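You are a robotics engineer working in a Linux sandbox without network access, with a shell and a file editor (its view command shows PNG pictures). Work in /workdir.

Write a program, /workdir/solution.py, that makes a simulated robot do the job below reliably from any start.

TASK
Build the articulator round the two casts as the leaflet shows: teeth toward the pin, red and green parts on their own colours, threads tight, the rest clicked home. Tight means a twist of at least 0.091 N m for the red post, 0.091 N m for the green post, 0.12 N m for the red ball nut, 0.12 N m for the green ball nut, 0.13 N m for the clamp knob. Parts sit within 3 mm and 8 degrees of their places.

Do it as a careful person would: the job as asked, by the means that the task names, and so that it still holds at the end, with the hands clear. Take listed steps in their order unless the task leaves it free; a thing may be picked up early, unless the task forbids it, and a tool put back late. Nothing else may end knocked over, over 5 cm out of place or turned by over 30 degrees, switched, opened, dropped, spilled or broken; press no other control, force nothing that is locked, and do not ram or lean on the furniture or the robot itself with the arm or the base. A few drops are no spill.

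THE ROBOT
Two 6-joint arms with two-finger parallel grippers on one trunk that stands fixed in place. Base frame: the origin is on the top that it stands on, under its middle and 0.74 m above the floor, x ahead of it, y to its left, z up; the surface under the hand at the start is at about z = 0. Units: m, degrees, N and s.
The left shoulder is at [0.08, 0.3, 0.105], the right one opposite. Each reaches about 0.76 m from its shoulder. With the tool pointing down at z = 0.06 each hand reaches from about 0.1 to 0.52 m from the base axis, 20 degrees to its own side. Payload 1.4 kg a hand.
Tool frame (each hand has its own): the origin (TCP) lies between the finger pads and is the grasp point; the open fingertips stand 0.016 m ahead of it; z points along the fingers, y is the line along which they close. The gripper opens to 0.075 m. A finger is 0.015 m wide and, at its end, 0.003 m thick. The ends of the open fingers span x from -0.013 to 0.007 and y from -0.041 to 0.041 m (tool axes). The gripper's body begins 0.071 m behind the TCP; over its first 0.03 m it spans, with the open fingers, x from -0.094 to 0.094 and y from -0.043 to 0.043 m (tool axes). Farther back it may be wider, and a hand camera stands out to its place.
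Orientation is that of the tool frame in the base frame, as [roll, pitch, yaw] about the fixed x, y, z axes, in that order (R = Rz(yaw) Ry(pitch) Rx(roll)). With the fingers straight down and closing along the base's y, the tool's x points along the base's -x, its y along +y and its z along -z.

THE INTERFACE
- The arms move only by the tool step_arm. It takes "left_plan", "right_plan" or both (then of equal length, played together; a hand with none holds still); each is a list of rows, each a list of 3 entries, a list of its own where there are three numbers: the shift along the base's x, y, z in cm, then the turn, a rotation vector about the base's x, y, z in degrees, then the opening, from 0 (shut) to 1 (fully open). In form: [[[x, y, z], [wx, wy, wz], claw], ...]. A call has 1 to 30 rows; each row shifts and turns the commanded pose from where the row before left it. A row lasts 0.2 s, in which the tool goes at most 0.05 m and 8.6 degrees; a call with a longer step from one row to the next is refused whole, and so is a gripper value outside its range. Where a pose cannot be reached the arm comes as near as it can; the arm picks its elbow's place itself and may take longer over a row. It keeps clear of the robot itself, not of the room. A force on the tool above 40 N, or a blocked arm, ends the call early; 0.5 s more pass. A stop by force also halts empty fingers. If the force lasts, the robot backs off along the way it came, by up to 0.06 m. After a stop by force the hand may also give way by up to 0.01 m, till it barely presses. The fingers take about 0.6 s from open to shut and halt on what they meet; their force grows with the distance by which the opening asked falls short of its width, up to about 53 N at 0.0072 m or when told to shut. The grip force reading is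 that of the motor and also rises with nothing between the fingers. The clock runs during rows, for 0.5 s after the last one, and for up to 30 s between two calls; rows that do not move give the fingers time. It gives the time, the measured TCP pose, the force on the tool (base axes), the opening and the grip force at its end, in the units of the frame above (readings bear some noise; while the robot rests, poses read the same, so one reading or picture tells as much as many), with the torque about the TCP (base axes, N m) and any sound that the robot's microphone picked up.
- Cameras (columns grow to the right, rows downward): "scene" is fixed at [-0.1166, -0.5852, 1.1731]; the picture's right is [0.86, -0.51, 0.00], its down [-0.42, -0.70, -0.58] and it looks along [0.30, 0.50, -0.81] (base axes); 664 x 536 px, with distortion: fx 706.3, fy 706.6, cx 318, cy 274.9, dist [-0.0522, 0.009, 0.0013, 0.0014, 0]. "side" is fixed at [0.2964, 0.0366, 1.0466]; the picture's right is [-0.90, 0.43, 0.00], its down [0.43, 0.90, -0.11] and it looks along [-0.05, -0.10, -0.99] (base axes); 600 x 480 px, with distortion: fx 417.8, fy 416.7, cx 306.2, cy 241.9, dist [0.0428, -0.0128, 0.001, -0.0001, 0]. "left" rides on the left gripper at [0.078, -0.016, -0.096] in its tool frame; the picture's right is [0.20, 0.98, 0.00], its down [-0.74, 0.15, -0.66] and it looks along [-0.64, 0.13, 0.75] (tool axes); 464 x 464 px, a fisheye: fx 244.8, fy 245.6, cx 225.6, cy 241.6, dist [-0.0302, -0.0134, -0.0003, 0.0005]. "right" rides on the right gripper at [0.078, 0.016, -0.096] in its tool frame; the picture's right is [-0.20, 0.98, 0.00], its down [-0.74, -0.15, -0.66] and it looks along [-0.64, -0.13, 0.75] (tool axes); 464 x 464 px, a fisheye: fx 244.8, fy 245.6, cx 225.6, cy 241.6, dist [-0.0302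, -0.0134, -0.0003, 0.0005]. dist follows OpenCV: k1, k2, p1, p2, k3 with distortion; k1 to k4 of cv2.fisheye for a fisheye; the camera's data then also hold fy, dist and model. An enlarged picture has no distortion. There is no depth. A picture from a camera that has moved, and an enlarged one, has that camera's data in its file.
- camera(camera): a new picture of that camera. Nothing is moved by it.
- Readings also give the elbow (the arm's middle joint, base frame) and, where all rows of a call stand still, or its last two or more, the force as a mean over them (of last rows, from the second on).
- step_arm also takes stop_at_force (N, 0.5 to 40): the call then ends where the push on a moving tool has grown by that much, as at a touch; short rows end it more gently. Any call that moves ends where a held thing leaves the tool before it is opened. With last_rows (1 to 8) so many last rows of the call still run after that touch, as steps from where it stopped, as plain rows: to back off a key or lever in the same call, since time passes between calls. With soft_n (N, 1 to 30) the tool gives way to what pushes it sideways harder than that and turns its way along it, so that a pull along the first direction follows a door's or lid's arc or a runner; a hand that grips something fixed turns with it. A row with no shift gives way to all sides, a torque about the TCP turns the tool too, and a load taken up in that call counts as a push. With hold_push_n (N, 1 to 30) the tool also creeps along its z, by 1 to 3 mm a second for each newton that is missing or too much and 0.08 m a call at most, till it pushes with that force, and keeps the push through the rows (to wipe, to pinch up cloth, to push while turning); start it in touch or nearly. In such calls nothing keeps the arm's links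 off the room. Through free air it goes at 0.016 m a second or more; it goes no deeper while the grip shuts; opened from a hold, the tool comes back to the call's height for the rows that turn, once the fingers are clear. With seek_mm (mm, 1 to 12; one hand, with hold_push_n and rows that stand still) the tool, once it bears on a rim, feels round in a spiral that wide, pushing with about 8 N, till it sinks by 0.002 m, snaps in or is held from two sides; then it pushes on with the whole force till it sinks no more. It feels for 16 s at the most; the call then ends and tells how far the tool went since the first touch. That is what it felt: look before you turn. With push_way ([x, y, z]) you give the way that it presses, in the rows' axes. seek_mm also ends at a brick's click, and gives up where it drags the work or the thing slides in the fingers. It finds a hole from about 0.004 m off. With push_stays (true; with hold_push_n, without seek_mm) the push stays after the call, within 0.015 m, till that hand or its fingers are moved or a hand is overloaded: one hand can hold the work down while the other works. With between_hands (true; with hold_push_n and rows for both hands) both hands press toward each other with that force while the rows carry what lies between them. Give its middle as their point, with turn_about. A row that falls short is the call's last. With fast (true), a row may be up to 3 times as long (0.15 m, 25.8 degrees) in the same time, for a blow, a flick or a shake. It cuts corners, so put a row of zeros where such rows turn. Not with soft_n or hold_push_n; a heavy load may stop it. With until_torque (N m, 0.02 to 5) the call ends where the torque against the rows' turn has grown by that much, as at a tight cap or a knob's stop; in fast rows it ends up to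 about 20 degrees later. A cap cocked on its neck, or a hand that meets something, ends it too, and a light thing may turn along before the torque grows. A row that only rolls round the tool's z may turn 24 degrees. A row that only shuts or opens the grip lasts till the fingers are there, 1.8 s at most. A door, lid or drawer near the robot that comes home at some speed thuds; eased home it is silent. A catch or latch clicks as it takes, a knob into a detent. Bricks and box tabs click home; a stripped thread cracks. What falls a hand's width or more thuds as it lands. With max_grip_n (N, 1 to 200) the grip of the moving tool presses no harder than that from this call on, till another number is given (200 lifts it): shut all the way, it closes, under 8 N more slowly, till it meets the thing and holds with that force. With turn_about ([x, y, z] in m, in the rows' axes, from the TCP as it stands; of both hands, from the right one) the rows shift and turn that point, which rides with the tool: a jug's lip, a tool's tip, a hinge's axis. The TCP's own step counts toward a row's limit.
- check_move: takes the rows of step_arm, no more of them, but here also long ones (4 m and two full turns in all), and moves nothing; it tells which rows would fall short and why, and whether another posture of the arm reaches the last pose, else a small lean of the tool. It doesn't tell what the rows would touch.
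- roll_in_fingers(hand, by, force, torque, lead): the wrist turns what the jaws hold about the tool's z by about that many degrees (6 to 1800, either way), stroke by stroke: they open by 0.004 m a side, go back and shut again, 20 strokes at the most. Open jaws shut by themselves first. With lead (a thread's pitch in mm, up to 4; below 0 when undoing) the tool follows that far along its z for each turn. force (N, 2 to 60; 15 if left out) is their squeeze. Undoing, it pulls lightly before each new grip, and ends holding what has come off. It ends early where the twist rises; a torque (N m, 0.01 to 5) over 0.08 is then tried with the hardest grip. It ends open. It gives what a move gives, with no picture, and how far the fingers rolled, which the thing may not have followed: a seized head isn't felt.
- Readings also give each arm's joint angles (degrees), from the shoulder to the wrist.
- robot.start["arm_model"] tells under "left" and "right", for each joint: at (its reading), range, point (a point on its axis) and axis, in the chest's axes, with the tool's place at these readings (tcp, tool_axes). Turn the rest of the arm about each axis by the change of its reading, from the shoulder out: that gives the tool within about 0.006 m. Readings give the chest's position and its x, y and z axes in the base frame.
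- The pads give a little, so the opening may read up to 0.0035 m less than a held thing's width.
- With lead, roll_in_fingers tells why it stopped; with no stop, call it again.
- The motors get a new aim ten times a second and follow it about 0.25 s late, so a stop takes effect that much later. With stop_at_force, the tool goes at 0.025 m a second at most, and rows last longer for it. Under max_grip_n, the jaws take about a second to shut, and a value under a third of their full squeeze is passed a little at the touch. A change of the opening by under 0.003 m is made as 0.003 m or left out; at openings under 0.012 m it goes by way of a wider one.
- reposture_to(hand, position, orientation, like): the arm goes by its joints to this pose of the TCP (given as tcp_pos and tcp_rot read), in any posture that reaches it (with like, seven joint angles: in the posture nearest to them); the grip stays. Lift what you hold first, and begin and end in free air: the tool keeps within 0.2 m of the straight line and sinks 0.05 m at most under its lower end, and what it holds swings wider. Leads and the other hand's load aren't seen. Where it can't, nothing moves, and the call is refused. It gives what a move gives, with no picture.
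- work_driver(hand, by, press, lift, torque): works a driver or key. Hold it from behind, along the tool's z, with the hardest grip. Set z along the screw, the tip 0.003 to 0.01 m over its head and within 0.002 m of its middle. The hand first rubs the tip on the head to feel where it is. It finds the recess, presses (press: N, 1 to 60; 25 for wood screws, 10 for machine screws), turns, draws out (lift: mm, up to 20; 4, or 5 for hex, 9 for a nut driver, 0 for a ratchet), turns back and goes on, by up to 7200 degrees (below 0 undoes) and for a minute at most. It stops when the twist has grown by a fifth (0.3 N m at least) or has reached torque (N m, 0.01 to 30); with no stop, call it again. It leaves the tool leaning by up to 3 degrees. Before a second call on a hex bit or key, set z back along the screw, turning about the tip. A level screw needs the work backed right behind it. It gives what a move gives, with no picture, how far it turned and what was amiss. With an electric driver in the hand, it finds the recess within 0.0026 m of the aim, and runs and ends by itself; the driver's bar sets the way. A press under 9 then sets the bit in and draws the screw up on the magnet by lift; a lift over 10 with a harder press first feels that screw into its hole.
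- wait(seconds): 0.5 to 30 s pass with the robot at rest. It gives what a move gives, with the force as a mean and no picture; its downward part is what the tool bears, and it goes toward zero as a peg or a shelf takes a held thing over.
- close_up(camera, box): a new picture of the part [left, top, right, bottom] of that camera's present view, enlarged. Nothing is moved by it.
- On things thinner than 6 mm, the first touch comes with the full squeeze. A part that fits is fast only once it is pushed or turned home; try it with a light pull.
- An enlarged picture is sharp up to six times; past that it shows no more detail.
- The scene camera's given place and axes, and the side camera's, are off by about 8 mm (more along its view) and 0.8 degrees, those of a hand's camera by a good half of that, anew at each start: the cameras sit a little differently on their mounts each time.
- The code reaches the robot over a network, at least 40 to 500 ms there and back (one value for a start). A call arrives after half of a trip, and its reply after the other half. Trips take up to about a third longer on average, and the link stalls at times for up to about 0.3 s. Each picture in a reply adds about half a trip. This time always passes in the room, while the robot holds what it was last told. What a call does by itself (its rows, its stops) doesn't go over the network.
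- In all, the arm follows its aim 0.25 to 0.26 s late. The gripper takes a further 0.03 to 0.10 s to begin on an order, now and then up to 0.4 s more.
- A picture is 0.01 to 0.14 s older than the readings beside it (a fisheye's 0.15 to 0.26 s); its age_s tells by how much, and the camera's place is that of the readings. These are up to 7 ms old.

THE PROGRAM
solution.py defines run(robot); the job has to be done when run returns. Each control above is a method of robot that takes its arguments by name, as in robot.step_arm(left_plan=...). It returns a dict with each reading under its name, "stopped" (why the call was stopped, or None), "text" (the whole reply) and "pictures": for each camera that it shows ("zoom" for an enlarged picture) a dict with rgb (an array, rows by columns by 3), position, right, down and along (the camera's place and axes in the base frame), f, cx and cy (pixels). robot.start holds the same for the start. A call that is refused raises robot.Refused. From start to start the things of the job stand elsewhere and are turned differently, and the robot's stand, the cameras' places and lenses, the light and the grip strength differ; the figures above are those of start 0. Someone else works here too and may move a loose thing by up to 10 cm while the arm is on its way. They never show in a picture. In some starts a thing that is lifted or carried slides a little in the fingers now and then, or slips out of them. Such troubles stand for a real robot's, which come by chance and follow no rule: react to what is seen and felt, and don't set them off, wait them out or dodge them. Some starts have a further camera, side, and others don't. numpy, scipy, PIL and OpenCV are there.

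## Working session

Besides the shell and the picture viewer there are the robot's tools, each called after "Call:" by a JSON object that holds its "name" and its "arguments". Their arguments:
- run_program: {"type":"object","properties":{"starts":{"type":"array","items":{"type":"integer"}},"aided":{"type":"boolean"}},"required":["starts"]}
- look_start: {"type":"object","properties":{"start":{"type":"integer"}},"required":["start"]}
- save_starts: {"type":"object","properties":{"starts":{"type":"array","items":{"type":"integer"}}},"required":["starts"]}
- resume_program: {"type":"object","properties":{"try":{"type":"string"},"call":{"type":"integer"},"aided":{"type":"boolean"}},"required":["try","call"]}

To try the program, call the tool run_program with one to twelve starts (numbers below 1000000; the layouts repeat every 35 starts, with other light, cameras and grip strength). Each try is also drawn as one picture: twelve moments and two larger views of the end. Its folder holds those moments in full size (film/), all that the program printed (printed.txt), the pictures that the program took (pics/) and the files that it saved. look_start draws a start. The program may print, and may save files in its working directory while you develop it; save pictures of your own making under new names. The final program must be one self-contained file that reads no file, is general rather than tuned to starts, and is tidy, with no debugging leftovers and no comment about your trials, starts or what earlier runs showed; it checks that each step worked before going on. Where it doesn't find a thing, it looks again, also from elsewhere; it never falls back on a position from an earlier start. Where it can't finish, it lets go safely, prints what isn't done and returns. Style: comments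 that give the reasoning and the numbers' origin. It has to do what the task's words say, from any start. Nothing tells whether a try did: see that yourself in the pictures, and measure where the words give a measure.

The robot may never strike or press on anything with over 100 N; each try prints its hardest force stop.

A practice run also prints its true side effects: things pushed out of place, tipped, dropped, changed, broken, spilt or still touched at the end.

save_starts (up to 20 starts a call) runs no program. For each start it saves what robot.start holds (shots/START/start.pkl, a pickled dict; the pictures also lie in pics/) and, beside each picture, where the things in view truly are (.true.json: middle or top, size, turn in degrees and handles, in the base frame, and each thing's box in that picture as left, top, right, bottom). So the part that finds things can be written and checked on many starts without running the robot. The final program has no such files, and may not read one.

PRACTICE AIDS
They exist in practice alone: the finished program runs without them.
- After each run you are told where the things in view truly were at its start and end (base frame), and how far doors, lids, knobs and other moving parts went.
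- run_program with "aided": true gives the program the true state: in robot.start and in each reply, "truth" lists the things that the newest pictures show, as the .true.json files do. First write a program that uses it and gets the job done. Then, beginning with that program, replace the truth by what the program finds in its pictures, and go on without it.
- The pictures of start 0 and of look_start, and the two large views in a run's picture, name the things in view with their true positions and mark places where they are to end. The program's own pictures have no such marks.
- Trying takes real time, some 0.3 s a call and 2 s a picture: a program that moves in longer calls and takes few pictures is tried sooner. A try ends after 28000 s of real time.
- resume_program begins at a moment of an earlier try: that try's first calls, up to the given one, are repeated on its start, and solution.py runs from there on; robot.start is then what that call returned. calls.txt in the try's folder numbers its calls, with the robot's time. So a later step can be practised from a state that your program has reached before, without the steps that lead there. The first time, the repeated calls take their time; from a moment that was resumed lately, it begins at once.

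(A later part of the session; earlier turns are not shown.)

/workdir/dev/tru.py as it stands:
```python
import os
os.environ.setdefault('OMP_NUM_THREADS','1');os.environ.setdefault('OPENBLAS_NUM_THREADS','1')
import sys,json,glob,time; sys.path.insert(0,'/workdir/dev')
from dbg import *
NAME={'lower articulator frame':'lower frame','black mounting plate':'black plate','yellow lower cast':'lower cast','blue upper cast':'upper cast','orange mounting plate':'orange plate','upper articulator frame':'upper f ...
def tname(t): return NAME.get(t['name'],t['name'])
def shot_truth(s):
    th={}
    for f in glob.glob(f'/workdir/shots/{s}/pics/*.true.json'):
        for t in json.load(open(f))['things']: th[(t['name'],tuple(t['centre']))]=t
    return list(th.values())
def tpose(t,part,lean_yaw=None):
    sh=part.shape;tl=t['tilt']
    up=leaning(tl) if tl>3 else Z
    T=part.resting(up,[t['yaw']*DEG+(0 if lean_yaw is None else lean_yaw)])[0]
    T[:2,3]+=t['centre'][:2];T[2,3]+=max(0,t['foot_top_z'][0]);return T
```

```bash
cd /workdir; cat src/60_find.py src/62_room.py src/64_bench.py
```

```text
# ======================================================================================
# Finding parts. A picture is redrawn as if the camera looked straight down, so that a part looks
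# much the same wherever it lies, and the edges of each way that it can lie are slid over it.
# ======================================================================================

PLAN_SCALE = 0.7 * MM                                   # per pixel on the bench


def from_above(view, centre, half):
    """The square round a point of the bench, as the same eye would see it looking straight down."""
    eye, size = view.T[:3, 3], round(2 * half / PLAN_SCALE)
    camera = Node(inv(view.T) @ pose(eye, TOOL_DOWN), view.camera)
    focal = eye[2] / PLAN_SCALE
    middle = size / 2 - ((centre - eye) @ TOOL_DOWN)[:2] / PLAN_SCALE
    grid = np.stack(np.meshgrid(np.arange(size), np.arange(size)), -1)
    ground = eye + np.dstack([(grid - middle) / focal, np.ones((size, size))]) @ TOOL_DOWN * eye[2]
    source = view.project(ground.reshape(-1, 3)).reshape(size, size, 2)
    above = View(sample(view.image, source[..., 0], source[..., 1]), focal, middle, camera, 1.0, blur=0.4)
    coarse = ground[::6, ::6]
    seen = view.unblocked(coarse.reshape(-1, 3)).reshape(coarse.shape[:2]) & (coarse[..., 0] > BENCH_EDGE)
    above.valid = view.shows(source) & (cv2.resize(seen.astype(np.uint8), (size, size)) > 0)
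    return above


def silhouette(project, bodies, shape, margin):
    """The pixels of a picture of that shape which bodies cover, grown by a margin."""
    mask = np.zeros(shape, np.uint8)
    for body in bodies:
        T = body.T
        for corners in body.shape.corners:
            cv2.fillConvexPoly(mask, cv2.convexHull(project(apply(T, corners)).round().astype(np.int32)), 1)
    return cv2.dilate(mask, np.ones((2 * margin + 1, 2 * margin + 1))) > 0


def colour_match(view, body, others):
    """How well the faces of a body, away from their edges, have the colours that they should."""
    corners = view.project(apply(body.T, body.shape.hull))
    low, high = corners.min(0).clip(0, view.size - 9), corners.max(0).clip(9, view.size)
    step = max(1.5, math.sqrt(np.prod(high - low)) / 24)
    u, v = np.meshgrid(np.arange(low[0], high[0], step), np.arange(low[1], high[1], step))
    _, colours, numbers = first_hit([body, *others], view.T[:3, 3], view.rays(np.c_[u.ravel(), v.ravel()]))
    colours = np.where(numbers == 0, colours, NONE).reshape(u.shape)
    total = weight = 0.0
    for colour in set(colours.ravel().tolist()) - {NONE, ANY}:
        inside = ndimage.binary_erosion(colours == colour)
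        if inside.sum() > 3:                            # small faces count for more than their area
            total += math.sqrt(inside.sum()) * sample(view.face_likeness(colour), u, v)[inside].mean()
            weight += math.sqrt(inside.sum())
    return total / weight if weight else 0.0


def suggestions(above, part, rests, free):
    """Poses of a part that suit a picture from above, the best first. Its middle is sought only where
    the free pixels hold enough of its colour, or of edges if it is as grey as the bench."""
    shape, found = part.shape, []
    shrink = 2 if shape.radius < 0.055 else 4
    content = above.plain_edges() if part.colour in (WHITE, STEEL) else above.face_likeness(part.colour)
    size = round(min(1.5 * shape.radius, 0.035) / PLAN_SCALE) | 1
    likely = (cv2.blur(content * free, (size, size)) > 0.07) & above.valid
    places = np.argwhere(likely[::shrink, ::shrink])[:, ::-1]
    for up in rests if len(places) else ():
        upright = abs(up[2]) > 0.999
        turn = 2 * math.pi / (part.spins if upright else 1)
        # Its rim turns by no more than the edge maps forgive, which is two of their pixels either way.
        count = 1 if upright and part.spins == ROUND else round(turn * shape.radius / (4.5 * shrink * PLAN_SCALE))
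        # Over a window this wide, parallax moves its top against its foot by no more than that either.
        window = min(0.25, 6 * shrink * PLAN_SCALE * above.T[2, 3] / np.ptp(shape.hull @ up))
        windows = (places - places.min(0)) * shrink * PLAN_SCALE // window
        for number in np.unique(windows, axis=0):
            here = places[(windows == number).all(1)]
            middle = (here.min(0) + here.max(0)) // 2
            for T in part.resting(up, np.arange(count) * turn / count):
                mark = apply(T, shape.middle_of(part.colour))
                body = Body(shape, shifted(T, above.on_level(middle * shrink, mark[2]) - mark))
                scores = Edges(above, body, [body], 3.0 * shrink, everywhere=True).slide(here - middle, shrink)
                for _ in range(2):
                    best = here[scores.argmax()]
                    found.append((scores.max(), shifted(T, above.on_level(best * shrink, mark[2]) - mark)))
                    scores[np.abs(here - best).max(1) * shrink * PLAN_SCALE < 0.015] = 0
    found.sort(key=lambda item: -item[0])
    kept = []                                           # no more than three tries at one place
    for score, T in found:
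        middle = apply(T, shape.middle)
        if score > max(0.3, 0.6 * found[0][0]) and sum(np.linalg.norm(middle - other) < 0.015 for other in kept) < 3:
            kept.append(middle)
            yield T


def lies_flat(T):
    return np.abs(T[2, :3]).max() > 0.99


def free_spread(T, place, height):
    """Standard deviations for a part that rests on something. One that leans may lean more or less."""
    return [place, place, height] + [(0.5 if lies_flat(T) else 9) * DEG] * 2 + [8 * DEG]


def lowest_of(part, T):
    return apply(T, part.shape.hull)[:, 2].min()


def slid_to(view, part, T, level):
    """The pose that looks the same in a view, but rests on a surface at that level."""
    sight = view.T[:3, 3] - apply(T, part.shape.middle)
    return shifted(T, sight / sight[2] * (level - lowest_of(part, T)))


def trial(view, part, T, others):
    """Fits a part by itself, from a pose. Returns a score from 0 to 1, and the pose."""
    belief, body = Belief(), Body(part.shape, T)
    belief.add(body, free_spread(T, 2 * MM, 4 * MM))
    (found, count), = fit(belief, view, [body], others, reach=8, slide=False)
    if found < 0.25 * count:
        return 0.0, T
    whole = Edges(view, body, [body], everywhere=True, blocked=False).due.sum()
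    score = found / (0.6 * count + 0.4 * whole + 4) * colour_match(view, body, others)
    return score, slid_to(view, part, body.T, lowest_of(part, T))


# ======================================================================================
# What else is on the bench. Nothing is known of it but that it is not bare bench: wherever a camera
# sees bare bench, the line of sight is empty, and the rest of the room counts as taken.
# ======================================================================================

BENCH_EDGE = -0.05                                      # the bench begins just behind the arms' plates
TALLEST = 0.16                                          # of the other tools on it, by the scene pictures


def wide_parts(mask, area):
    """The faces of things are smooth too, but they are small and their edges cut them off."""
    mask = cv2.morphologyEx(mask, cv2.MORPH_OPEN, np.ones((3, 3)))
    _, labels, stats, _ = cv2.connectedComponentsWithStats(mask, connectivity=4)
    return mask * (stats[labels, cv2.CC_STAT_AREA] > area)


class Room:
    CELL, LEVEL, TOP = 4 * MM, 8 * MM, 0.4
    LOW, HIGH = np.array([-0.2, -0.95]), np.array([0.9, 0.95])

    def __init__(self):
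        self.shape = tuple(((self.HIGH - self.LOW) / self.CELL).round().astype(int))
        self.grid = (np.dstack(np.indices(self.shape)) + 0.5) * self.CELL + self.LOW
        self.levels = np.arange(0, self.TOP, self.LEVEL)
        self.glimpses, self.heights, self.taken, self.field = [], np.zeros(self.shape), np.zeros(self.shape, bool), None

    def cells(self, points):
        return (points[..., :2] - self.LOW) / self.CELL - 0.5

    def glimpse(self, camera, rgb, blockers):
        """Keeps the smooth grey pixels of a whole picture, till the cameras are calibrated."""
        image = cv2.GaussianBlur(rgb.astype(np.float32) / np.float32(camera.neutral), (0, 0), 1.0)
        grey = image.mean(2)
        slope = cv2.magnitude(cv2.Sobel(image, -1, 1, 0), cv2.Sobel(image, -1, 0, 1)).max(2) / 8 / (grey + 25)
        bare = (slope < 0.02) & (np.ptp(image, axis=2) < 0.16 * (grey + 15)) & (grey > 0.2 * np.percentile(grey, 80))
        reading = camera.parent and camera.parent.reading
        self.glimpses.append((camera, reading, bare.astype(np.uint8), blockers))

    def bare_ground(self, glimpse, bodies):
        """The eye of a glimpse, the cells in its view, and those where it saw bench or a known body."""
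        camera, reading, bare, blockers = glimpse
        T = camera.T if reading is None else forward(camera.name, reading + camera.parent.error(reading)) @ camera.value
        eye = T[:3, 3]
        local = apply(inv(T), at_height(self.grid.reshape(-1, 2), 0)).reshape(*self.shape, 3)
        pixels = camera.pixels(local[..., :2] / np.maximum(local[..., 2:], 1e-3)).astype(np.float32)

        def shadow(points):
            return self.cells(eye + (points - eye) * eye[2] / np.maximum(eye[2] - points[:, 2:], 0.02))[:, ::-1]
        shown = (local[..., 2] > 0.3 * np.linalg.norm(local, axis=2)) & ((pixels > 0) & (pixels < camera.size)).all(2)
        shown = shown.astype(np.uint8)
        for sphere in blockers[blockers[:, 2] + blockers[:, 3] < eye[2]]:
            rim = sphere[:3] + at_height(circle(sphere[3], 8), 0) @ swing(Z, unit(sphere[:3] - eye)).T
            cv2.fillConvexPoly(shown, cv2.convexHull(shadow(rim).round().astype(np.int32)), 0)
        seen = shown & (cv2.remap(bare, pixels, None, cv2.INTER_NEAREST) | silhouette(shadow, bodies, self.shape, 2))
        return eye, shown, wide_parts(seen, 0.02 / self.CELL ** 2)

    def carve(self, bodies):
        """Works out how high things may stand in each cell."""
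        grounds = [self.bare_ground(glimpse, bodies) for glimpse in self.glimpses]
        shown, seen = (sum(ground[k].astype(float) for ground in grounds) for k in (1, 2))
        # The blank parts of a leaflet look like bench too, but in another place from each eye.
        x, y = np.moveaxis(self.grid, -1, 0)
        floor = wide_parts(np.uint8(seen >= np.maximum((0.3 + 0.22 * ramp(x, 0.36, 0.42)) * shown, 1)), 0.1 / self.CELL ** 2)
        votes = np.zeros((len(self.levels),) + self.shape, np.uint8)
        for eye, _, bare in grounds:
            for level, z in enumerate(self.levels[self.levels < 0.85 * eye[2]]):
                scale = 1 - z / eye[2]
                shrinking = np.c_[scale * np.eye(2), (1 - scale) * self.cells(eye)[::-1]]
                votes[level] += cv2.warpAffine(bare & floor, shrinking, self.shape[::-1], flags=cv2.INTER_NEAREST)
        empty = votes >= 2
        heights = np.where(empty.any(0), self.levels[empty.argmax(0)], self.TOP)
        # No line of sight passes over the leaflets at the back, behind whose foot no bench shows for
        # 0.12 m. They lean away by 30 degrees or so, and are far wider than any gap in that foot.
        hidden = np.array([floor[row - 1] & ~floor[row:row + 30].any(0) for row in range(len(x))]) & (x > 0.37)
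        foot = ndimage.grey_opening(np.where(hidden.any(0), x[hidden.argmax(0), 0], 0.6), 20)
        heights = np.where(x > foot - 0.01, np.maximum(2.2 * (x - foot), 0), np.minimum(heights, TALLEST))
        # Slivers are the shadows of known parts, and the robot's own stand has a shape of its own.
        self.taken = cv2.morphologyEx(np.uint8(heights > 0), cv2.MORPH_OPEN, np.ones((3, 3))) > 0
        stand = (x < 0) | (np.hypot(x, y) < 0.09) | (x < 0.125) & (np.abs(np.abs(y) - 0.3) < 0.125)
        self.heights = np.where(x < 0.125, np.minimum(heights, 0.03), heights) * (self.taken & ~stand)
        self.forget(bodies)

    def outline(self, bodies, margin):
        return silhouette(lambda points: self.cells(points)[:, ::-1], bodies, self.shape, margin)

    def forget(self, parts):
        """Takes known parts and their shadows off the map, and works out the distances from the rest."""
        known = self.outline(parts, 1) & (self.heights < 0.07) | self.outline(parts, 3) & (self.heights < 0.02)
        self.heights[known], self.taken[known] = 0, False
        flat = np.array([cv2.distanceTransform((self.heights <= z).astype(np.uint8), cv2.DIST_L2, 5) for z in self.levels])
        squares = (np.minimum(flat, 25) * self.CELL) ** 2
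        for level in range(len(flat) - 1, 0, -1):
            for drop in range(2, min(level, 12) + 1):
                np.minimum(squares[level], squares[level - drop] + ((drop - 1) * self.LEVEL) ** 2, out=squares[level])
            np.minimum(squares[level], squares[level - 1], out=squares[level])
        self.field = np.sqrt(squares).astype(np.float16)

    def distance(self, points):
        if self.field is None:
            return points[..., 2]
        cells = self.cells(points).round().astype(int).clip(0, np.subtract(self.shape, 1))
        level = (points[..., 2] / self.LEVEL).round().astype(int).clip(0, len(self.field) - 1)
        return np.minimum(points[..., 2], self.field[level, cells[..., 0], cells[..., 1]])


# ======================================================================================
# The bench: all that is known of the parts, kept up to date by looking.
# ======================================================================================

LIKELY, SURE = 0.33, 0.5                                # true parts score 0.5 to 0.85, look-alikes under 0.4
FOUND = 0.36                                            # the share of its edges that shows a part to be there
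TILE = 0.12                                             # half the side of a square that one picture covers
TILES = [np.array([x, y, 0]) for x in (0.045, 0.215, 0.385, 0.53) for y in np.linspace(-0.595, 0.595, 8)]
CAP = 0.02                                              # clearances beyond this are of no interest


def square_around(half):
    return at_height(square_of(1)[[0, 2, 6, 8]] * half, 0)


class Bench:
    def __init__(self, robot):
        self.robot, self.belief, self.room = robot, Belief(), Room()
        self.arms = [Arm(robot, self.belief, side) for side in SIDES]
        self.fixed = [Camera(robot, self.belief, name) for name in robot.start["pictures"] if name not in SIDES]
        self.parts = kit()
        self.frame, self.rack = self.parts[0], Part("rack", rack(), WOOD, (0, 0, 0))
        # Big parts are sought first, since they calibrate the camera and carry or hide small ones.
        self.things = sorted(self.parts + [self.rack], key=lambda part: (part.small, -part.shape.radius))

    def located(self, but=()):
        return [part for part in self.things if part.score >= LIKELY and part not in but]

    def missing(self):
        return [part for part in self.things if part.score < SURE and not part.home]

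    def bodies(self, but=()):
        return self.located(but) + [body for arm in self.arms for body in arm.fingers]

    def assembly(self, but=()):
        return [part for part in self.parts if part.home and part not in but]

    def blockers(self, camera):
        """The spheres of the robot that may stand in a camera's way. Fingers have shapes of their own."""
        return np.vstack([STAND_SPHERES, PLATE_SPHERES] + [
            placed(arm.wrist.T, PALM_SPHERES) if camera is arm.camera else arm.spheres(arm.wrist.q) for arm in self.arms])

    def look(self, camera, points, margin=0.0):
        view = camera.look(points, margin)
        if view is not None:
            view.blockers = self.blockers(camera)
        return view

    def glimpse(self, camera):
        rgb = self.robot.camera(camera=camera.name)["pictures"][camera.name]["rgb"]
        self.room.glimpse(camera, rgb, np.vstack([self.blockers(camera)] + [
            placed(arm.wrist.T, finger_spheres(arm.width)) for arm in self.arms]))

    def observe(self, view, group, least=FOUND, **options):
        """Fits a group of bodies to a view, and believes the result if enough of their edges is found.
        Returns the share found, or None where too little of them is in view to tell."""
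        found, count = fit(self.belief, view, group, self.bodies(), **options).sum(0)
        share = found / max(count, 1) * (self.belief.surprise() < 5)
        if count >= 14 and share >= least:
            self.belief.accept()
        else:
            self.belief.reject()
        return share if count >= 14 else None

    def admit(self, view, part, T, score):
        """Takes a pose for a part that was found in a view, and forgets any other."""
        for twin in self.located([part]):
            if twin.name == part.name and np.linalg.norm(twin.T[:3, 3] - T[:3, 3]) < 0.02:
                return
        part.parent, part.value, part.score = None, T, score
        self.belief.add(part, free_spread(T, 0.1, 2 * MM if part.small else 0.5 * MM))
        self.observe(view, [part], least=0.1, reach=5, slide=False)

    def recheck(self, view):
        """Fits the parts that a view should show, and doubts the loose ones that it does not."""
        shown = [part for part in self.located() if part.parent in (None, self.frame) and
                 view.shows(view.project(apply(part.T, part.shape.hull))).mean() > (0.9 if part.small else 0.5)]
        # All together they place the camera more surely than any one of them does.
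        sure = [part for part in shown if part.score >= SURE or part.home]
        if sure and (self.observe(view, sure, least=0.5, rounds=2) or 1) < 0.5 and len(sure) > 2:
            self.doubt_camera(view.camera)
            self.observe(view, sure, least=0.5, rounds=2)
        for part in shown:
            if not part.home:
                self.belief.loosen(part, [1.5 * MM, 1.5 * MM, 0, 0, 0, 1 * DEG])
                share = self.observe(view, [part])
                if share is not None:
                    part.score += 0.4 * (share * colour_match(view, part, self.bodies([part])) - part.score)

    def doubt_camera(self, camera):
        """For when pictures disagree with what was believed: a wrong fit may have misled the filter."""
        if camera.parent is None:
            self.belief.loosen(camera, np.repeat([4 * MM, 0.4 * DEG], 3))
        else:
            self.belief.loosen(camera.parent, 0.5 * Wrist.SPREAD)

    def search(self, view, centre, parts, thorough=False):
        """Looks for parts in the square round a point of the bench."""
        above = from_above(view, centre, TILE)
        for part in parts:
            grey = part.colour in (WHITE, STEEL)
            alike = [other for other in self.located([part]) if other.score >= SURE and not thorough
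                     and (grey or part.colour in other.shape.colours)]
            free = above.valid & ~silhouette(above.project, alike, above.valid.shape, 3)
            poses = suggestions(above, part, part.rests if thorough else part.rests[:part.usual], free)
            for T in itertools.islice(poses, 10 if thorough else 5):
                T = self.lifted_clear(view, part, T)
                score, T = trial(view, part, T, self.bodies([part]))
                if score > max(part.score + 0.03, LIKELY):
                    self.admit(view, part, T, score)
                if part.score > 0.62:
                    break

    def lifted_clear(self, view, part, T):
        """A small part that seems to lie within a big one really lies on it, nearer to the eye."""
        middle = apply(T, part.shape.middle)
        slant = (view.T[:3, 3] - middle) / (view.T[2, 3] - middle[2])
        carriers = [other for other in self.located([part]) if not other.small]
        for rise in (0.016, 0.013, 0.010, 0.008) if part.small else ():
            level = self.level_under(middle + slant * rise, carriers, rise + 0.003)
            if abs(level - rise) < 1.4 * MM:
                return slid_to(view, part, T, level)
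        return T

    @staticmethod
    def level_under(point, bodies, height):
        """The height of the first surface that lies under a point, from that height down."""
        return max(0.0, height - first_hit(bodies, np.r_[point[:2], height], -Z[None])[0][0])

    def allow_for_nudge(self, part):
        """Whatever stands loose may have been pushed a little since it was last seen."""
        self.belief.loosen(part, [3 * MM, 3 * MM, 0, 0, 0, 2 * DEG])

    def rest_on_support(self, part):
        """A part that seems to end just above or below a surface rests on it."""
        corners = apply(part.T, part.shape.hull)
        lowest = corners[corners[:, 2].argmin()]
        gap = self.level_under(lowest, self.located([part]), lowest[2] + 4 * MM) - lowest[2]
        if abs(gap) < 3.5 * MM:
            self.belief.state(part, lowest, Z, gap, 0.5 * MM)

    def settle(self, part, height):
        """From now on a part belongs to the articulator, at that height over its seat."""
        part.parent, part.value, part.home = self.frame, shifted(part.seat, Z * height), True
        self.belief.add(part, [0.3 * MM, 0.3 * MM, 0.5 * MM + height / 3, 0.3 * DEG, 0.3 * DEG, 0.5 * DEG])

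    def clearance(self, spheres, but=()):
        """The least distance from each list of spheres to the bench and all on it, up to CAP."""
        flat = spheres.reshape(-1, 4)
        points, radii = flat[:, :3], flat[:, 3]
        gaps = np.minimum(self.room.distance(points) - radii, CAP)
        for body in self.located(but):
            T, shape = body.T, body.shape
            near = np.flatnonzero(((points - apply(T, shape.middle)) ** 2).sum(1) < (shape.radius + radii + CAP) ** 2)
            local = apply(inv(T), points[near])
            outside = np.linalg.norm(np.maximum(np.maximum(shape.low - local, local - shape.high), 0), axis=1)
            close = outside < radii[near] + CAP
            near = near[close]
            if len(near):
                gaps[near] = np.minimum(gaps[near], np.maximum(shape.distance(local[close]), outside[close] - 1e-9) - radii[near])
        return gaps.reshape(spheres.shape[:-1]).min(-1)

    def arm_clearance(self, arm, q, but=()):
        """The same for the hand and links of an arm in a stack of postures, and from the robot too."""
        hand, links = placed(forward(arm.side, q), hand_spheres(arm.side)), link_spheres(arm.side, q)
        outer = np.concatenate([hand, links[:, 4:]], 1)
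        own = (np.linalg.norm(hand[:, :, None, :3] - links[:, None, 2:10, :3], axis=3)
               - hand[:, :, None, 3] - links[:, None, 2:10, 3]).min((1, 2))
        return np.min([self.clearance(outer, but), own, gap_between(outer, self.robot_besides(arm))], 0)

    def robot_besides(self, arm):
        """One arm works at a time, while the other is parked."""
        return np.vstack([STAND_SPHERES, PLATE_SPHERES] + [
            other.spheres(other.parking) for other in self.arms if other is not arm])

    def moving_clearance(self, arm, q):
        """As arm_clearance(), with the fingers and what they carry."""
        ends = finger_spheres(max(arm.width, arm.opening))
        if arm.load is not None:
            ends = np.vstack([ends, placed(arm.load.value, arm.load.shape.spheres)])
        ends = placed(forward(arm.side, q), ends)
        return np.min([self.arm_clearance(arm, q, [arm.load]), self.clearance(ends, [arm.load]),
                       gap_between(ends, self.robot_besides(arm))], 0)
```

```bash
cd /workdir; cat src/66_plan.py src/80_job.py; cat dev/har.py
```

```text
# ======================================================================================
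# Planning: which hand takes a part and how, where it is set down if it has to change hands or be
# turned over, and which way the arm goes. Prices are in units of "somewhat awkward".
# ======================================================================================

FINGER_PLAY = 5 * MM                                    # between an open finger and the part
SWEEP_PLAY = 5 * MM                                     # more opening, for swinging back round a part
DRAW = 0.035                                            # straight up, this frees the guide pin from its sleeve
SHORT = 4 * MM                                          # the last aiming is done this far above a touch
REGRIP = 4.0                                            # the price of setting a part down on the way

Move = namedtuple("Move", "arm take width place final")  # take: the grip; place: the part's pose after it


def opening_for(width):
    return np.minimum(width + 2 * FINGER_PLAY, FULL_OPENING)


def spun(part, T):
    """The poses that look the same as T. The first of a round part has its y level."""
    first = math.atan2(T[2, 1], T[2, 0]) if part.spins == ROUND else 0.0
    return T @ pose(rotation=rot(np.outer(first + np.arange(part.spins) * 2 * math.pi / part.spins, Z)))


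def tool_prices(bench, arm, part, places, grips, widths, lift, exact=True):
    """The price of each of the grips on a part that has the pose of the same number; the hand must
    also be able to rise by lift. Unless exact, nothing but the bench top counts as in the way."""
    tools = places @ grips
    prices = np.full(len(tools), np.inf)
    keep = np.flatnonzero(tools[:, 2, 2] < -0.25)
    q = inverse(arm.side, tools[keep])
    room = np.minimum(arm.room(q), arm.room(inverse(arm.side, shifted(tools[keep], Z * lift))))
    keep, q, room = (array[room > 2 * DEG] for array in (keep, q, room))
    local = finger_spheres(opening_for(widths[keep]))
    fingers, hand = placed(tools[keep], local), placed(tools[keep], hand_spheres(arm.side))
    low, bulk = ((spheres[..., 2] - spheres[..., 3]).min(-1) for spheres in (fingers, hand))
    fine = (low > 0.8 * MM) & (bulk > 3 * MM)
    keep, q, room, local, fingers, bulk = (array[fine] for array in (keep, q, room, local, fingers, bulk))
    if not len(keep):
        return prices
    tilt = np.arccos(-tools[keep, 2, 2].clip(-1, 1))
    reach = np.linalg.norm((tools[keep, :3, 3] - ARM_BASE[arm.side])[:, :2], axis=1)
    price = (tilt / (45 * DEG)) ** 2 + 2 * ramp(room, 12 * DEG, 2 * DEG) ** 2 + (np.abs(reach - 0.3) / 0.2) ** 2
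    price += 0.3 * (q[:, 4] / (45 * DEG)) ** 2
    if exact:
        touch = bench.clearance(fingers, [part])
        beside = np.min([bench.clearance(fingers + (0, 0, rise, 0), [part]) for rise in (0.005, 0.02, 0.04)], 0)
        own = apply(grips[keep], local[..., :3])
        own = (part.shape.distance(own.reshape(-1, 3)).reshape(own.shape[:2]) - local[..., 3]).min(1)
        bulk = bench.arm_clearance(arm, q, [part])
        price += 3 * ramp(beside, 6 * MM, 0) ** 2
        price[(np.minimum(touch, beside) < 0.6 * MM) | (own < FINGER_PLAY - 1.5 * MM) | (bulk < 3 * MM)] = np.inf
    prices[keep] = price + 3 * ramp(bulk, CAP, 0) ** 2
    return prices


def grip_prices(bench, part, T, lift, wanted=None, exact=True):
    """For each arm and each grip on a part at T: the price, and the pose like T that it is had at."""
    places, grips = spun(part, T), part.grips
    prices = np.full((len(bench.arms), len(places), len(grips.pose)), np.inf)
    for number, arm in enumerate(bench.arms):
        asked = np.ones(prices.shape[1:], bool) if wanted is None else np.tile(wanted[number], (len(places), 1))
        # The pads must close on the part's sides at about the same height.
        asked &= np.abs(places[:, 2, :3] @ grips.pose[:, :3, 1].T) < (0.2 if part.spins == ROUND else 0.75)
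        spin, grip = np.nonzero(asked)
        if len(spin) and np.linalg.norm(T[:2, 3] - ARM_BASE[arm.side][:2]) < 0.75:
            prices[number, spin, grip] = tool_prices(bench, arm, part, places[spin], grips.pose[grip],
                                                     grips.width[grip], lift, exact)
    return prices.min(1), places[prices.argmin(1)]


def free_places(bench, part):
    """Poses in which a part can be set down on bare bench, each with the price of its being cramped."""
    room = bench.room
    taken = room.taken | room.outline(bench.located([part]), 0)
    free = cv2.distanceTransform((~taken).astype(np.uint8), cv2.DIST_L2, 5) * room.CELL

    def free_at(points):
        cells = room.cells(points).round().astype(int).clip(0, np.subtract(room.shape, 1))
        return free[cells[..., 0], cells[..., 1]]
    spots = at_height(np.mgrid[0.08:0.45:0.012, -0.55:0.55:0.012].reshape(2, -1).T, 0)
    worth = np.minimum(free_at(spots), part.shape.radius + 0.035) - 0.06 * np.hypot(spots[:, 0] - 0.24, spots[:, 1])
    places = []
    for _ in range(7):
        spot = spots[worth.argmax()]
        worth[np.linalg.norm(spots - spot, axis=1) < 0.07] = -1
        for up, price in part.layings:
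            turns = 1 if abs(up[2]) > 0.999 and part.spins == ROUND else 8
            for T in shifted(part.resting(up, np.arange(turns) * 2 * math.pi / turns), spot):
                gap = free_at(apply(T, part.shape.spheres[:, :3])).min()
                if gap > 0.012:
                    places.append((T, price + 2 * ramp(gap, 0.035, 0.012)))
    return places


def plan_move(bench, part, seat, penalty=0.0):
    """The first move of the cheapest way to bring a part to its seat, or without a seat just out of the
    way; None if there is none. The penalty is added to the price of each arm's grips."""
    grips = part.grips
    start, start_poses = grip_prices(bench, part, part.T, DRAW)
    start = start + grips.price + penalty

    def move(total, poses, final):
        arm, grip = np.unravel_index(total.argmin(), total.shape)
        return Move(bench.arms[arm], inv(part.T) @ start_poses[arm, grip] @ grips.pose[grip], grips.width[grip],
                    poses[arm, grip] @ grips.pose[grip], final)
    if np.isinf(start.min()):
        return None
    goal = np.full(start.shape, np.inf)
    if seat is not None:
        goal, goal_poses = grip_prices(bench, part, seat, part.travel + SHORT)
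        direct = start + goal
        if direct.min() <= start.min() + (goal + grips.price).min() + REGRIP:
            return move(direct, goal_poses, True) if np.isfinite(direct.min()) else None
    # Each free place is first priced roughly, and exactly once it comes out as the best first stop.
    places = free_places(bench, part)
    stops = np.array([grip_prices(bench, part, T, DRAW, exact=False)[0] + price for T, price in places])
    exact = {}
    while len(places):
        ahead, onward = goal, np.zeros(len(places))
        for _ in range(3 if seat is not None else 0):
            onward = (stops + ahead + grips.price).min((1, 2)) + REGRIP
            ahead = np.minimum(goal, (stops + onward[:, None, None]).min(0))
        totals = (start + stops).min((1, 2)) + onward
        best = totals.argmin()
        if totals[best] >= (start + goal).min():
            break
        if best in exact:
            return move(start + stops[best], exact[best], False)
        T, price = places[best]
        prices, exact[best] = grip_prices(bench, part, T, DRAW)
        stops[best] = prices + price
    return move(start + goal, goal_poses, True) if np.isfinite((start + goal).min()) else None


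def drawn_up(q, lean, wrist):
    """The same bearing with the forearm rising a little, so that the hand is 0.2 m or more up."""
    return np.array([q[0], lean * DEG, (69 - lean) * DEG, wrist * DEG, 0, q[5]])


def plan_route(bench, arm, goal):
    """A joint path to the goal that keeps clear of everything, by way of drawn-up postures if need be."""
    start = arm.wrist.q
    routes = [(start, goal)]
    for lean, wrist in itertools.product((-30, -10, 15), (80, 45)):
        first, last = drawn_up(start, lean, wrist), drawn_up(goal, lean, wrist)
        routes += [(start, (first + last) / 2, goal), (start, first, goal), (start, last, goal), (start, first, last, goal)]
    for rise in (0.04, 0.09):
        first, last = (inverse_leaning(arm.side, shifted(forward(arm.side, q), Z * rise)) for q in (start, goal))
        if arm.room(np.array([first, last])).min() > 0:
            middle = drawn_up((start + goal) / 2, -10, 60)
            routes += [(start, first, last, goal), (start, first, middle, last, goal), (start, last, goal),
                       (start, first, goal)]
    best, least = None, -np.inf
    for stations in sorted(routes, key=lambda route: np.linalg.norm(np.diff(route, axis=0), axis=1).sum()):
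        path = joint_line(*stations)
        gaps = bench.moving_clearance(arm, path)
        # The ends are as close to things as they are; from there the gap has to widen.
        tips = forward(arm.side, path)[:, :3, 3]
        due = [gaps[end] - 3 * MM + 0.15 * np.linalg.norm(tips - tips[end], axis=1) for end in (0, -1)]
        spare = (gaps - np.minimum(np.minimum(*due), CAP - 2 * MM)).min()
        if spare >= 0:
            return path
        if spare > least and gaps.min() > min(gaps[0], gaps[-1], 6 * MM) - 2 * MM:
            best, least = path, spare
    if best is None:
        raise Setback("there is no free way for the arm")
    return best


def plan_strokes(bench, part, seat):
    """The arm, width and tool poses of the longest sweep that turns a seated part clockwise."""
    grips, best = part.grips, None
    upright = np.flatnonzero(grips.pose[:, 2, 2] < -math.cos(16 * DEG))
    places = seat @ pose(rotation=rot(np.outer(-np.arange(72) * 5 * DEG, Z)))
    for arm, grip in itertools.product(bench.arms, upright):
        many = np.tile(grips.pose[grip], (72, 1, 1))
        prices = tool_prices(bench, arm, part, places, many, np.full(72, grips.width[grip] + SWEEP_PLAY), 2 * MM)
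        first = np.argmax(prices)                       # joint 6 cannot make a whole turn, so there is a gap
        runs, count = ndimage.label(np.roll(prices, -first) < 4.5)
        for number in range(1, count + 1):
            spins = (np.flatnonzero(runs == number) + first) % 72
            spins = spins[max(0, len(spins) - 41) // 2:][:41]
            worth = len(spins) / 12 - prices[spins].mean() - grips.price[grip] - 12 * (1 + grips.pose[grip, 2, 2]) ** 0.5
            if len(spins) > 5 and (best is None or worth > best[0]):
                best = worth, arm, grips.width[grip], places[spins] @ grips.pose[grip]
    if best is None:
        raise Setback("no hand can turn the " + part.name)
    return best[1:]


# ======================================================================================
# The job.
# ======================================================================================

def vantage(arm, point):
    """A posture high over the bench, from which the hand's camera looks down at a point."""
    way = point - ARM_BASE[arm.side]
    return drawn_up((math.atan2(way[1], way[0]), 0, 0, 0, 0, 0), np.interp(np.hypot(*way[:2]), (0.2, 0.45), (-32, 15)), 83)


class Job(Hands):
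    def look_over(self, camera, tile, thorough=False):
        view = self.bench.look(camera, np.vstack([tile + square_around(TILE - 0.01), tile + 0.1 * Z]))
        if view is not None:
            self.bench.recheck(view)
            self.bench.search(view, tile, self.bench.missing(), thorough)

    def survey(self):
        bench = self.bench
        for arm in bench.arms:
            tips = [(FINGER_FRONT * MM, way * (arm.width / 2 + out), z) for way in (-1, 1)
                    for out, z in ((0, 0.016), (0.016, -0.035))]
            self.see(arm.camera, [arm.fingers], apply(arm.wrist.T, tips))
            self.go(arm, joint_line(arm.wrist.q, drawn_up(arm.wrist.q, 15, 83), arm.parking))
        tiles = sorted(TILES, key=lambda tile: np.hypot(1.5 * (tile[0] - 0.3), tile[1]))
        for camera in bench.fixed[::-1]:
            bench.glimpse(camera)
            for tile in tiles:
                if camera.sees(tile):
                    self.look_over(camera, tile)
        for arm in bench.arms:
            own = [tile for tile in TILES if tile[1] * ARM_BASE[arm.side][1] > 0
                   and np.linalg.norm((tile - ARM_BASE[arm.side])[:2]) > 0.12]
            for tile in sorted(own, key=lambda tile: -vantage(arm, tile)[0] * ARM_BASE[arm.side][1]):
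                self.go(arm, joint_line(arm.wrist.q, vantage(arm, tile)))
                self.look_over(arm.camera, tile)
                bench.glimpse(arm.camera)
            self.go(arm, joint_line(arm.wrist.q, arm.parking))
        bench.room.carve(bench.located())
        bench.frame.home = True

    def fetch(self, part):
        """Picks a part up so that it can be put on its seat, setting it down on the way where it must."""
        for _ in range(8):
            move = plan_move(self.bench, part, seat_of(part))
            if move is None:
                raise Setback(f"no hand can take the {part.name}")
            if self.approach(move, part):
                self.pick(move, part)
                if move.final:
                    return move
                self.set_down(move, part)
        raise Setback(f"the {part.name} cannot be brought into a hold that suits")

    def install(self, part):
        move = self.fetch(part)
        arm = move.arm
        self.mate(move, part)
        self.let_go(arm, self.bench.frame)
        self.withdraw(arm, part)
        self.see_seat(arm.camera, part)
        if part.thread:
            self.bench.settle(part, part.thread)
            arm = self.tighten(part)
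            self.see_seat(arm.camera, part)
        self.bench.settle(part, 0.0)
from tru import *
import zlib,traceback,functools
G=dict(robot=None,calls=0,clock=0,n=0,log=None,truth={},depth=0,pics=True)
def log(*a):
    G['log'].write('%6.1f %s%s\n'%(G['clock'],' '*G['depth'],' '.join(str(x) for x in a)));G['log'].flush()
def f1(v): return '['+' '.join('%.1f'%x for x in np.ravel(v))+']'
class Proxy:
    def __getstate__(s): return {}
    def __setstate__(s,d): pass
    def __getattr__(s,n):
        if n.startswith('__'): raise AttributeError(n)
        a=getattr(G['robot'],n)
        if n in('start','Refused'): return a
        def call(**k):
            G['calls']+=1;r=a(**k)
            G['clock']=r.get('clock',G['clock']) or G['clock']
            if 'truth' in r: G['last_truth']=r['truth']
            if n not in('close_up','camera'):
              for l in r['text'].split('\n'):
                if l.strip() and not any(l.startswith(x) for x in('clock','left_','right_','chest')) and 'joints allow' not in l: log('>>',l[:300])
            return r
        return call
def true_all():
    out={}
    for c in('scene','side','left','right'):
        if c in G['robot'].start['pictures'] or G.get('resumed'):
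            try: r=Proxy().camera(camera=c)
            except Exception: continue
            for t in r.get('truth',[]): out[(t['name'],tuple(np.round(t['centre'],2)))]=t
            if G.get('quick',True) and c=='side': break
    return list(out.values())
def true_rel(name):
    if not G['aided']: return
    th=true_all();F=[t for t in th if tname(t)=='lower frame']
    if not F: return
    F=F[0];sh=G['job'].bench.frame.shape;T=pose(F['centre'],rot(Z*F['yaw']*DEG))@pose(-sh.middle);T[2,3]=0
    for t in th:
        if tname(t)==name: log('TRUE',name,'rel',f1(apply(inv(T),t['centre'])/MM),'yaw %.0f tilt %.0f'%(wrapped((t['yaw']-F['yaw'])*DEG)/DEG,t['tilt']),'z',f1(np.array(t['foot_top_z'])/MM),'frame',f1(np.array(F['centre'][:2])/MM),F['yaw'])
def wrap(cls,name,before=None,after=None):
    f=getattr(cls,name)
    @functools.wraps(f)
    def g(*a,**k):
        if before:
            m=before(*a,**k)
            if m is not None: log(name,m)
        G['depth']+=1
        try: r=f(*a,**k)
        finally: G['depth']-=1
        if after:
            m=after(r,*a,**k)
            if m is not None: log(name,'=',m)
        return r
    setattr(cls,name,g)
def nm(b): return getattr(b,'name','finger')
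def st(a): return 'p%s F%s Mz%.2f w%.1f'%(f1(a.wrist.T[:3,3]/MM),f1(a.force),a.torque[2],a.width/MM)
def install_logging():
    obs=Bench.observe
    def observe(s,view,group,*a,**k):
        B=[b.T for b in group];C=view.T;rej=s.belief.reject;acc=s.belief.accept;info={}
        def note(ok):
            info['su']=s.belief.surprise();info['d']=difference(inv(view.T)@group[0].T,inv(C)@B[0]);info['ok']=ok
            if G['pics'] and (G.get('phase')!='survey'):
                G['n']+=1;cv2.imwrite('ov/%04d.jpg'%G['n'],overlay(view,group,s.bodies(),1,'%d %s %s'%(G['n'],nm(group[0]),'' if ok else 'REJ')),[1,88])
        s.belief.reject=lambda:(note(False),rej());s.belief.accept=lambda:(note(True),acc())
        try: r=obs(s,view,group,*a,**k)
        finally: del s.belief.reject,s.belief.accept
        if G.get('phase')!='survey': log('see#%d'%G['n'],view.camera.name[:2],nm(group[0]),'-' if r is None else '%.2f'%r,'su%.1f'%info['su'],'d%s %.1f'%(f1(C[:3,:3]@info['d'][:3]/MM),np.linalg.norm(info['d'][3:])/DEG),'' if info['ok'] else 'REJ')
        return r
    Bench.observe=observe
    wrap(Bench,'admit',before=lambda s,v,p,T,sc:'%s %s %.2f at %s'%(v.camera.name,p.name,sc,f1(apply(T,p.shape.middle)/MM)))
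    pm=core.plan_move
    def plan_move(b,p,*a,**k):
        t=time.process_time();m=pm(b,p,*a,**k)
        log('plan',p.name,'NONE' if m is None else '%s final=%s tilt %.0f>%.0f take%s q%s>%s'%(m.arm.side,m.final,angle_between((p.T@m.take)[:3,2],-Z)/DEG,angle_between(m.place[:3,2],-Z)/DEG,f1(apply(m.take,TIP)/MM),(inverse(m.arm.side,p.T@m.take)/DEG).round().astype(int),(inverse(m.arm.side,m.place)/DEG).round().astype(int)),'%.1fs'%(time.process_time()-t));return m
    core.plan_move=plan_move
    wrap(Hands,'travel',after=lambda r,s,a,q:'%s %s'%(a.side,st(a)))
    wrap(Hands,'close_in',after=lambda r,s,a,goal,pt,*x:'J2 %.2f rest %s tilt %.1f %s'%(r/DEG,f1((apply(goal(),pt)-apply(a.wrist.T,pt)-a.point_jacobian(apply(a.wrist.T,pt))[:3,1]*r)/MM),np.linalg.norm(difference(goal(),a.wrist.T)[3:5])/DEG,st(a)))
    wrap(Arm,'creep',after=lambda r,a,t:f1(t/DEG))
    wrap(Arm,'sink',after=lambda r,a,*x,**k:st(a))
    wrap(Hands,'grasp',after=lambda r,s,a,p,w:st(a))
    wrap(Hands,'height_over_seat',after=lambda r,s,a,p:(true_rel(p.name),'%.1f off %s'%(r/MM,f1((p.T[:2,3]-seat_of(p)[:2,3])/MM)))[1])
    wrap(Hands,'press',after=lambda r,s,a,*x,**k:'%s %s'%(r,st(a)))
    for n in('pick','set_down','mate'): wrap(Hands,n,before=lambda s,m,p:p.name)
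    wrap(Hands,'tighten',before=lambda s,p:(true_rel(p.name),p.name)[1])
    wrap(Bench,'settle',before=lambda s,p,h:(true_rel(p.name),'%s seen %s tilt %.1f'%(p.name,f1((inv(s.frame.T)@p.T)[:3,3]/MM),angle_between(p.T[:3,2],Z)/DEG))[1])
    wrap(Arm,'follow',after=lambda r,a,*x,**k:st(a) if not r else None)
    wrap(Hands,'stroke',after=lambda r,s,a,p,w,an,sq,push=0:(sq>15 and true_rel(p.name),'%.0f deg %.0f N twist %.2f total %.0f lags%s'%(an/DEG,sq,r,p.turned/DEG,f1(a.lags/DEG)))[1])
    wrap(Arm,'send',after=lambda r,a,aims,**k:st(a) if G.get('verbose') or sys._getframe(2).f_code.co_name=='press' else None)
    snd=Arm.send
    def send(a,aims,**k):
        b=a.wrist.reading;r=snd(a,aims,**k)
        with open('sends.pkl','ab') as f: pickle.dump((G['clock'],a.side,sys._getframe(1).f_code.co_name,sys._getframe(2).f_code.co_name,a.load is not None,b,np.array(aims),a.wrist.reading,r,a.force,a.torque),f)
        return r
    Arm.send=send
def checkpoint(job,tag):
    g,job.bench.room.glimpses=job.bench.room.glimpses,[]
    open('ck_%s.pkl'%tag,'wb').write(zlib.compress(pickle.dumps((job,G['calls'],G['n'])),1));job.bench.room.glimpses=g
    log('CHECKPOINT',tag,'call',G['calls'],'cpu %.0f'%time.process_time())
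def check_survey(job,fix):
    B=job.bench;th=G['start_truth'] if G['aided'] else []
    if G['aided']:
        seen={(t['name'],tuple(np.round(t['centre'],2))):t for t in th+true_all()};th=list(seen.values())
    F=[t for t in th if tname(t)=='lower frame'];off=apply(B.frame.T,B.frame.shape.middle)-F[0]['centre'] if F and B.frame.score>0 else np.zeros(3)
    o=[]
    for p in B.things:
        c=[t for t in th if tname(t)==p.name];m=apply(p.T,p.shape.middle) if p.score>0 else np.full(3,9.)
        d=min([np.linalg.norm((m-off-t['centre'])[:2]) for t in c]) if c else -1e-3
        o.append('%s %.2f%s'%(p.name,p.score,' WRONG' if d>.02 else ''))
    log('SURVEY off',f1(off/MM),'; '.join(o))
def begin(robot,resume=None):
    G.update(robot=robot,log=open('log.txt','w'),aided='truth' in robot.start,start_truth=robot.start.get('truth'));os.makedirs('ov',exist_ok=True);install_logging()
    if resume:
        job,G['calls'],G['n']=pickle.loads(zlib.decompress(open(resume,'rb').read()));G['resumed']=True
    else:
        job=Job(Bench(Proxy()));G['phase']='survey';G['job']=job;job.survey();G['phase']=None;check_survey(job,True)
    G['job']=job;return job
def run_parts(job,upto=99):
    for k,p in enumerate(job.bench.parts[:upto]):
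        if p.home: continue
        checkpoint(job,'%02d'%k);log('=====',p.name)
        try: job.install(p)
        except Exception:
            log('FAIL',traceback.format_exc());print('FAIL',p.name,traceback.format_exc().strip().split('\n')[-1]);break
    log('END cpu %.0f'%time.process_time())
```

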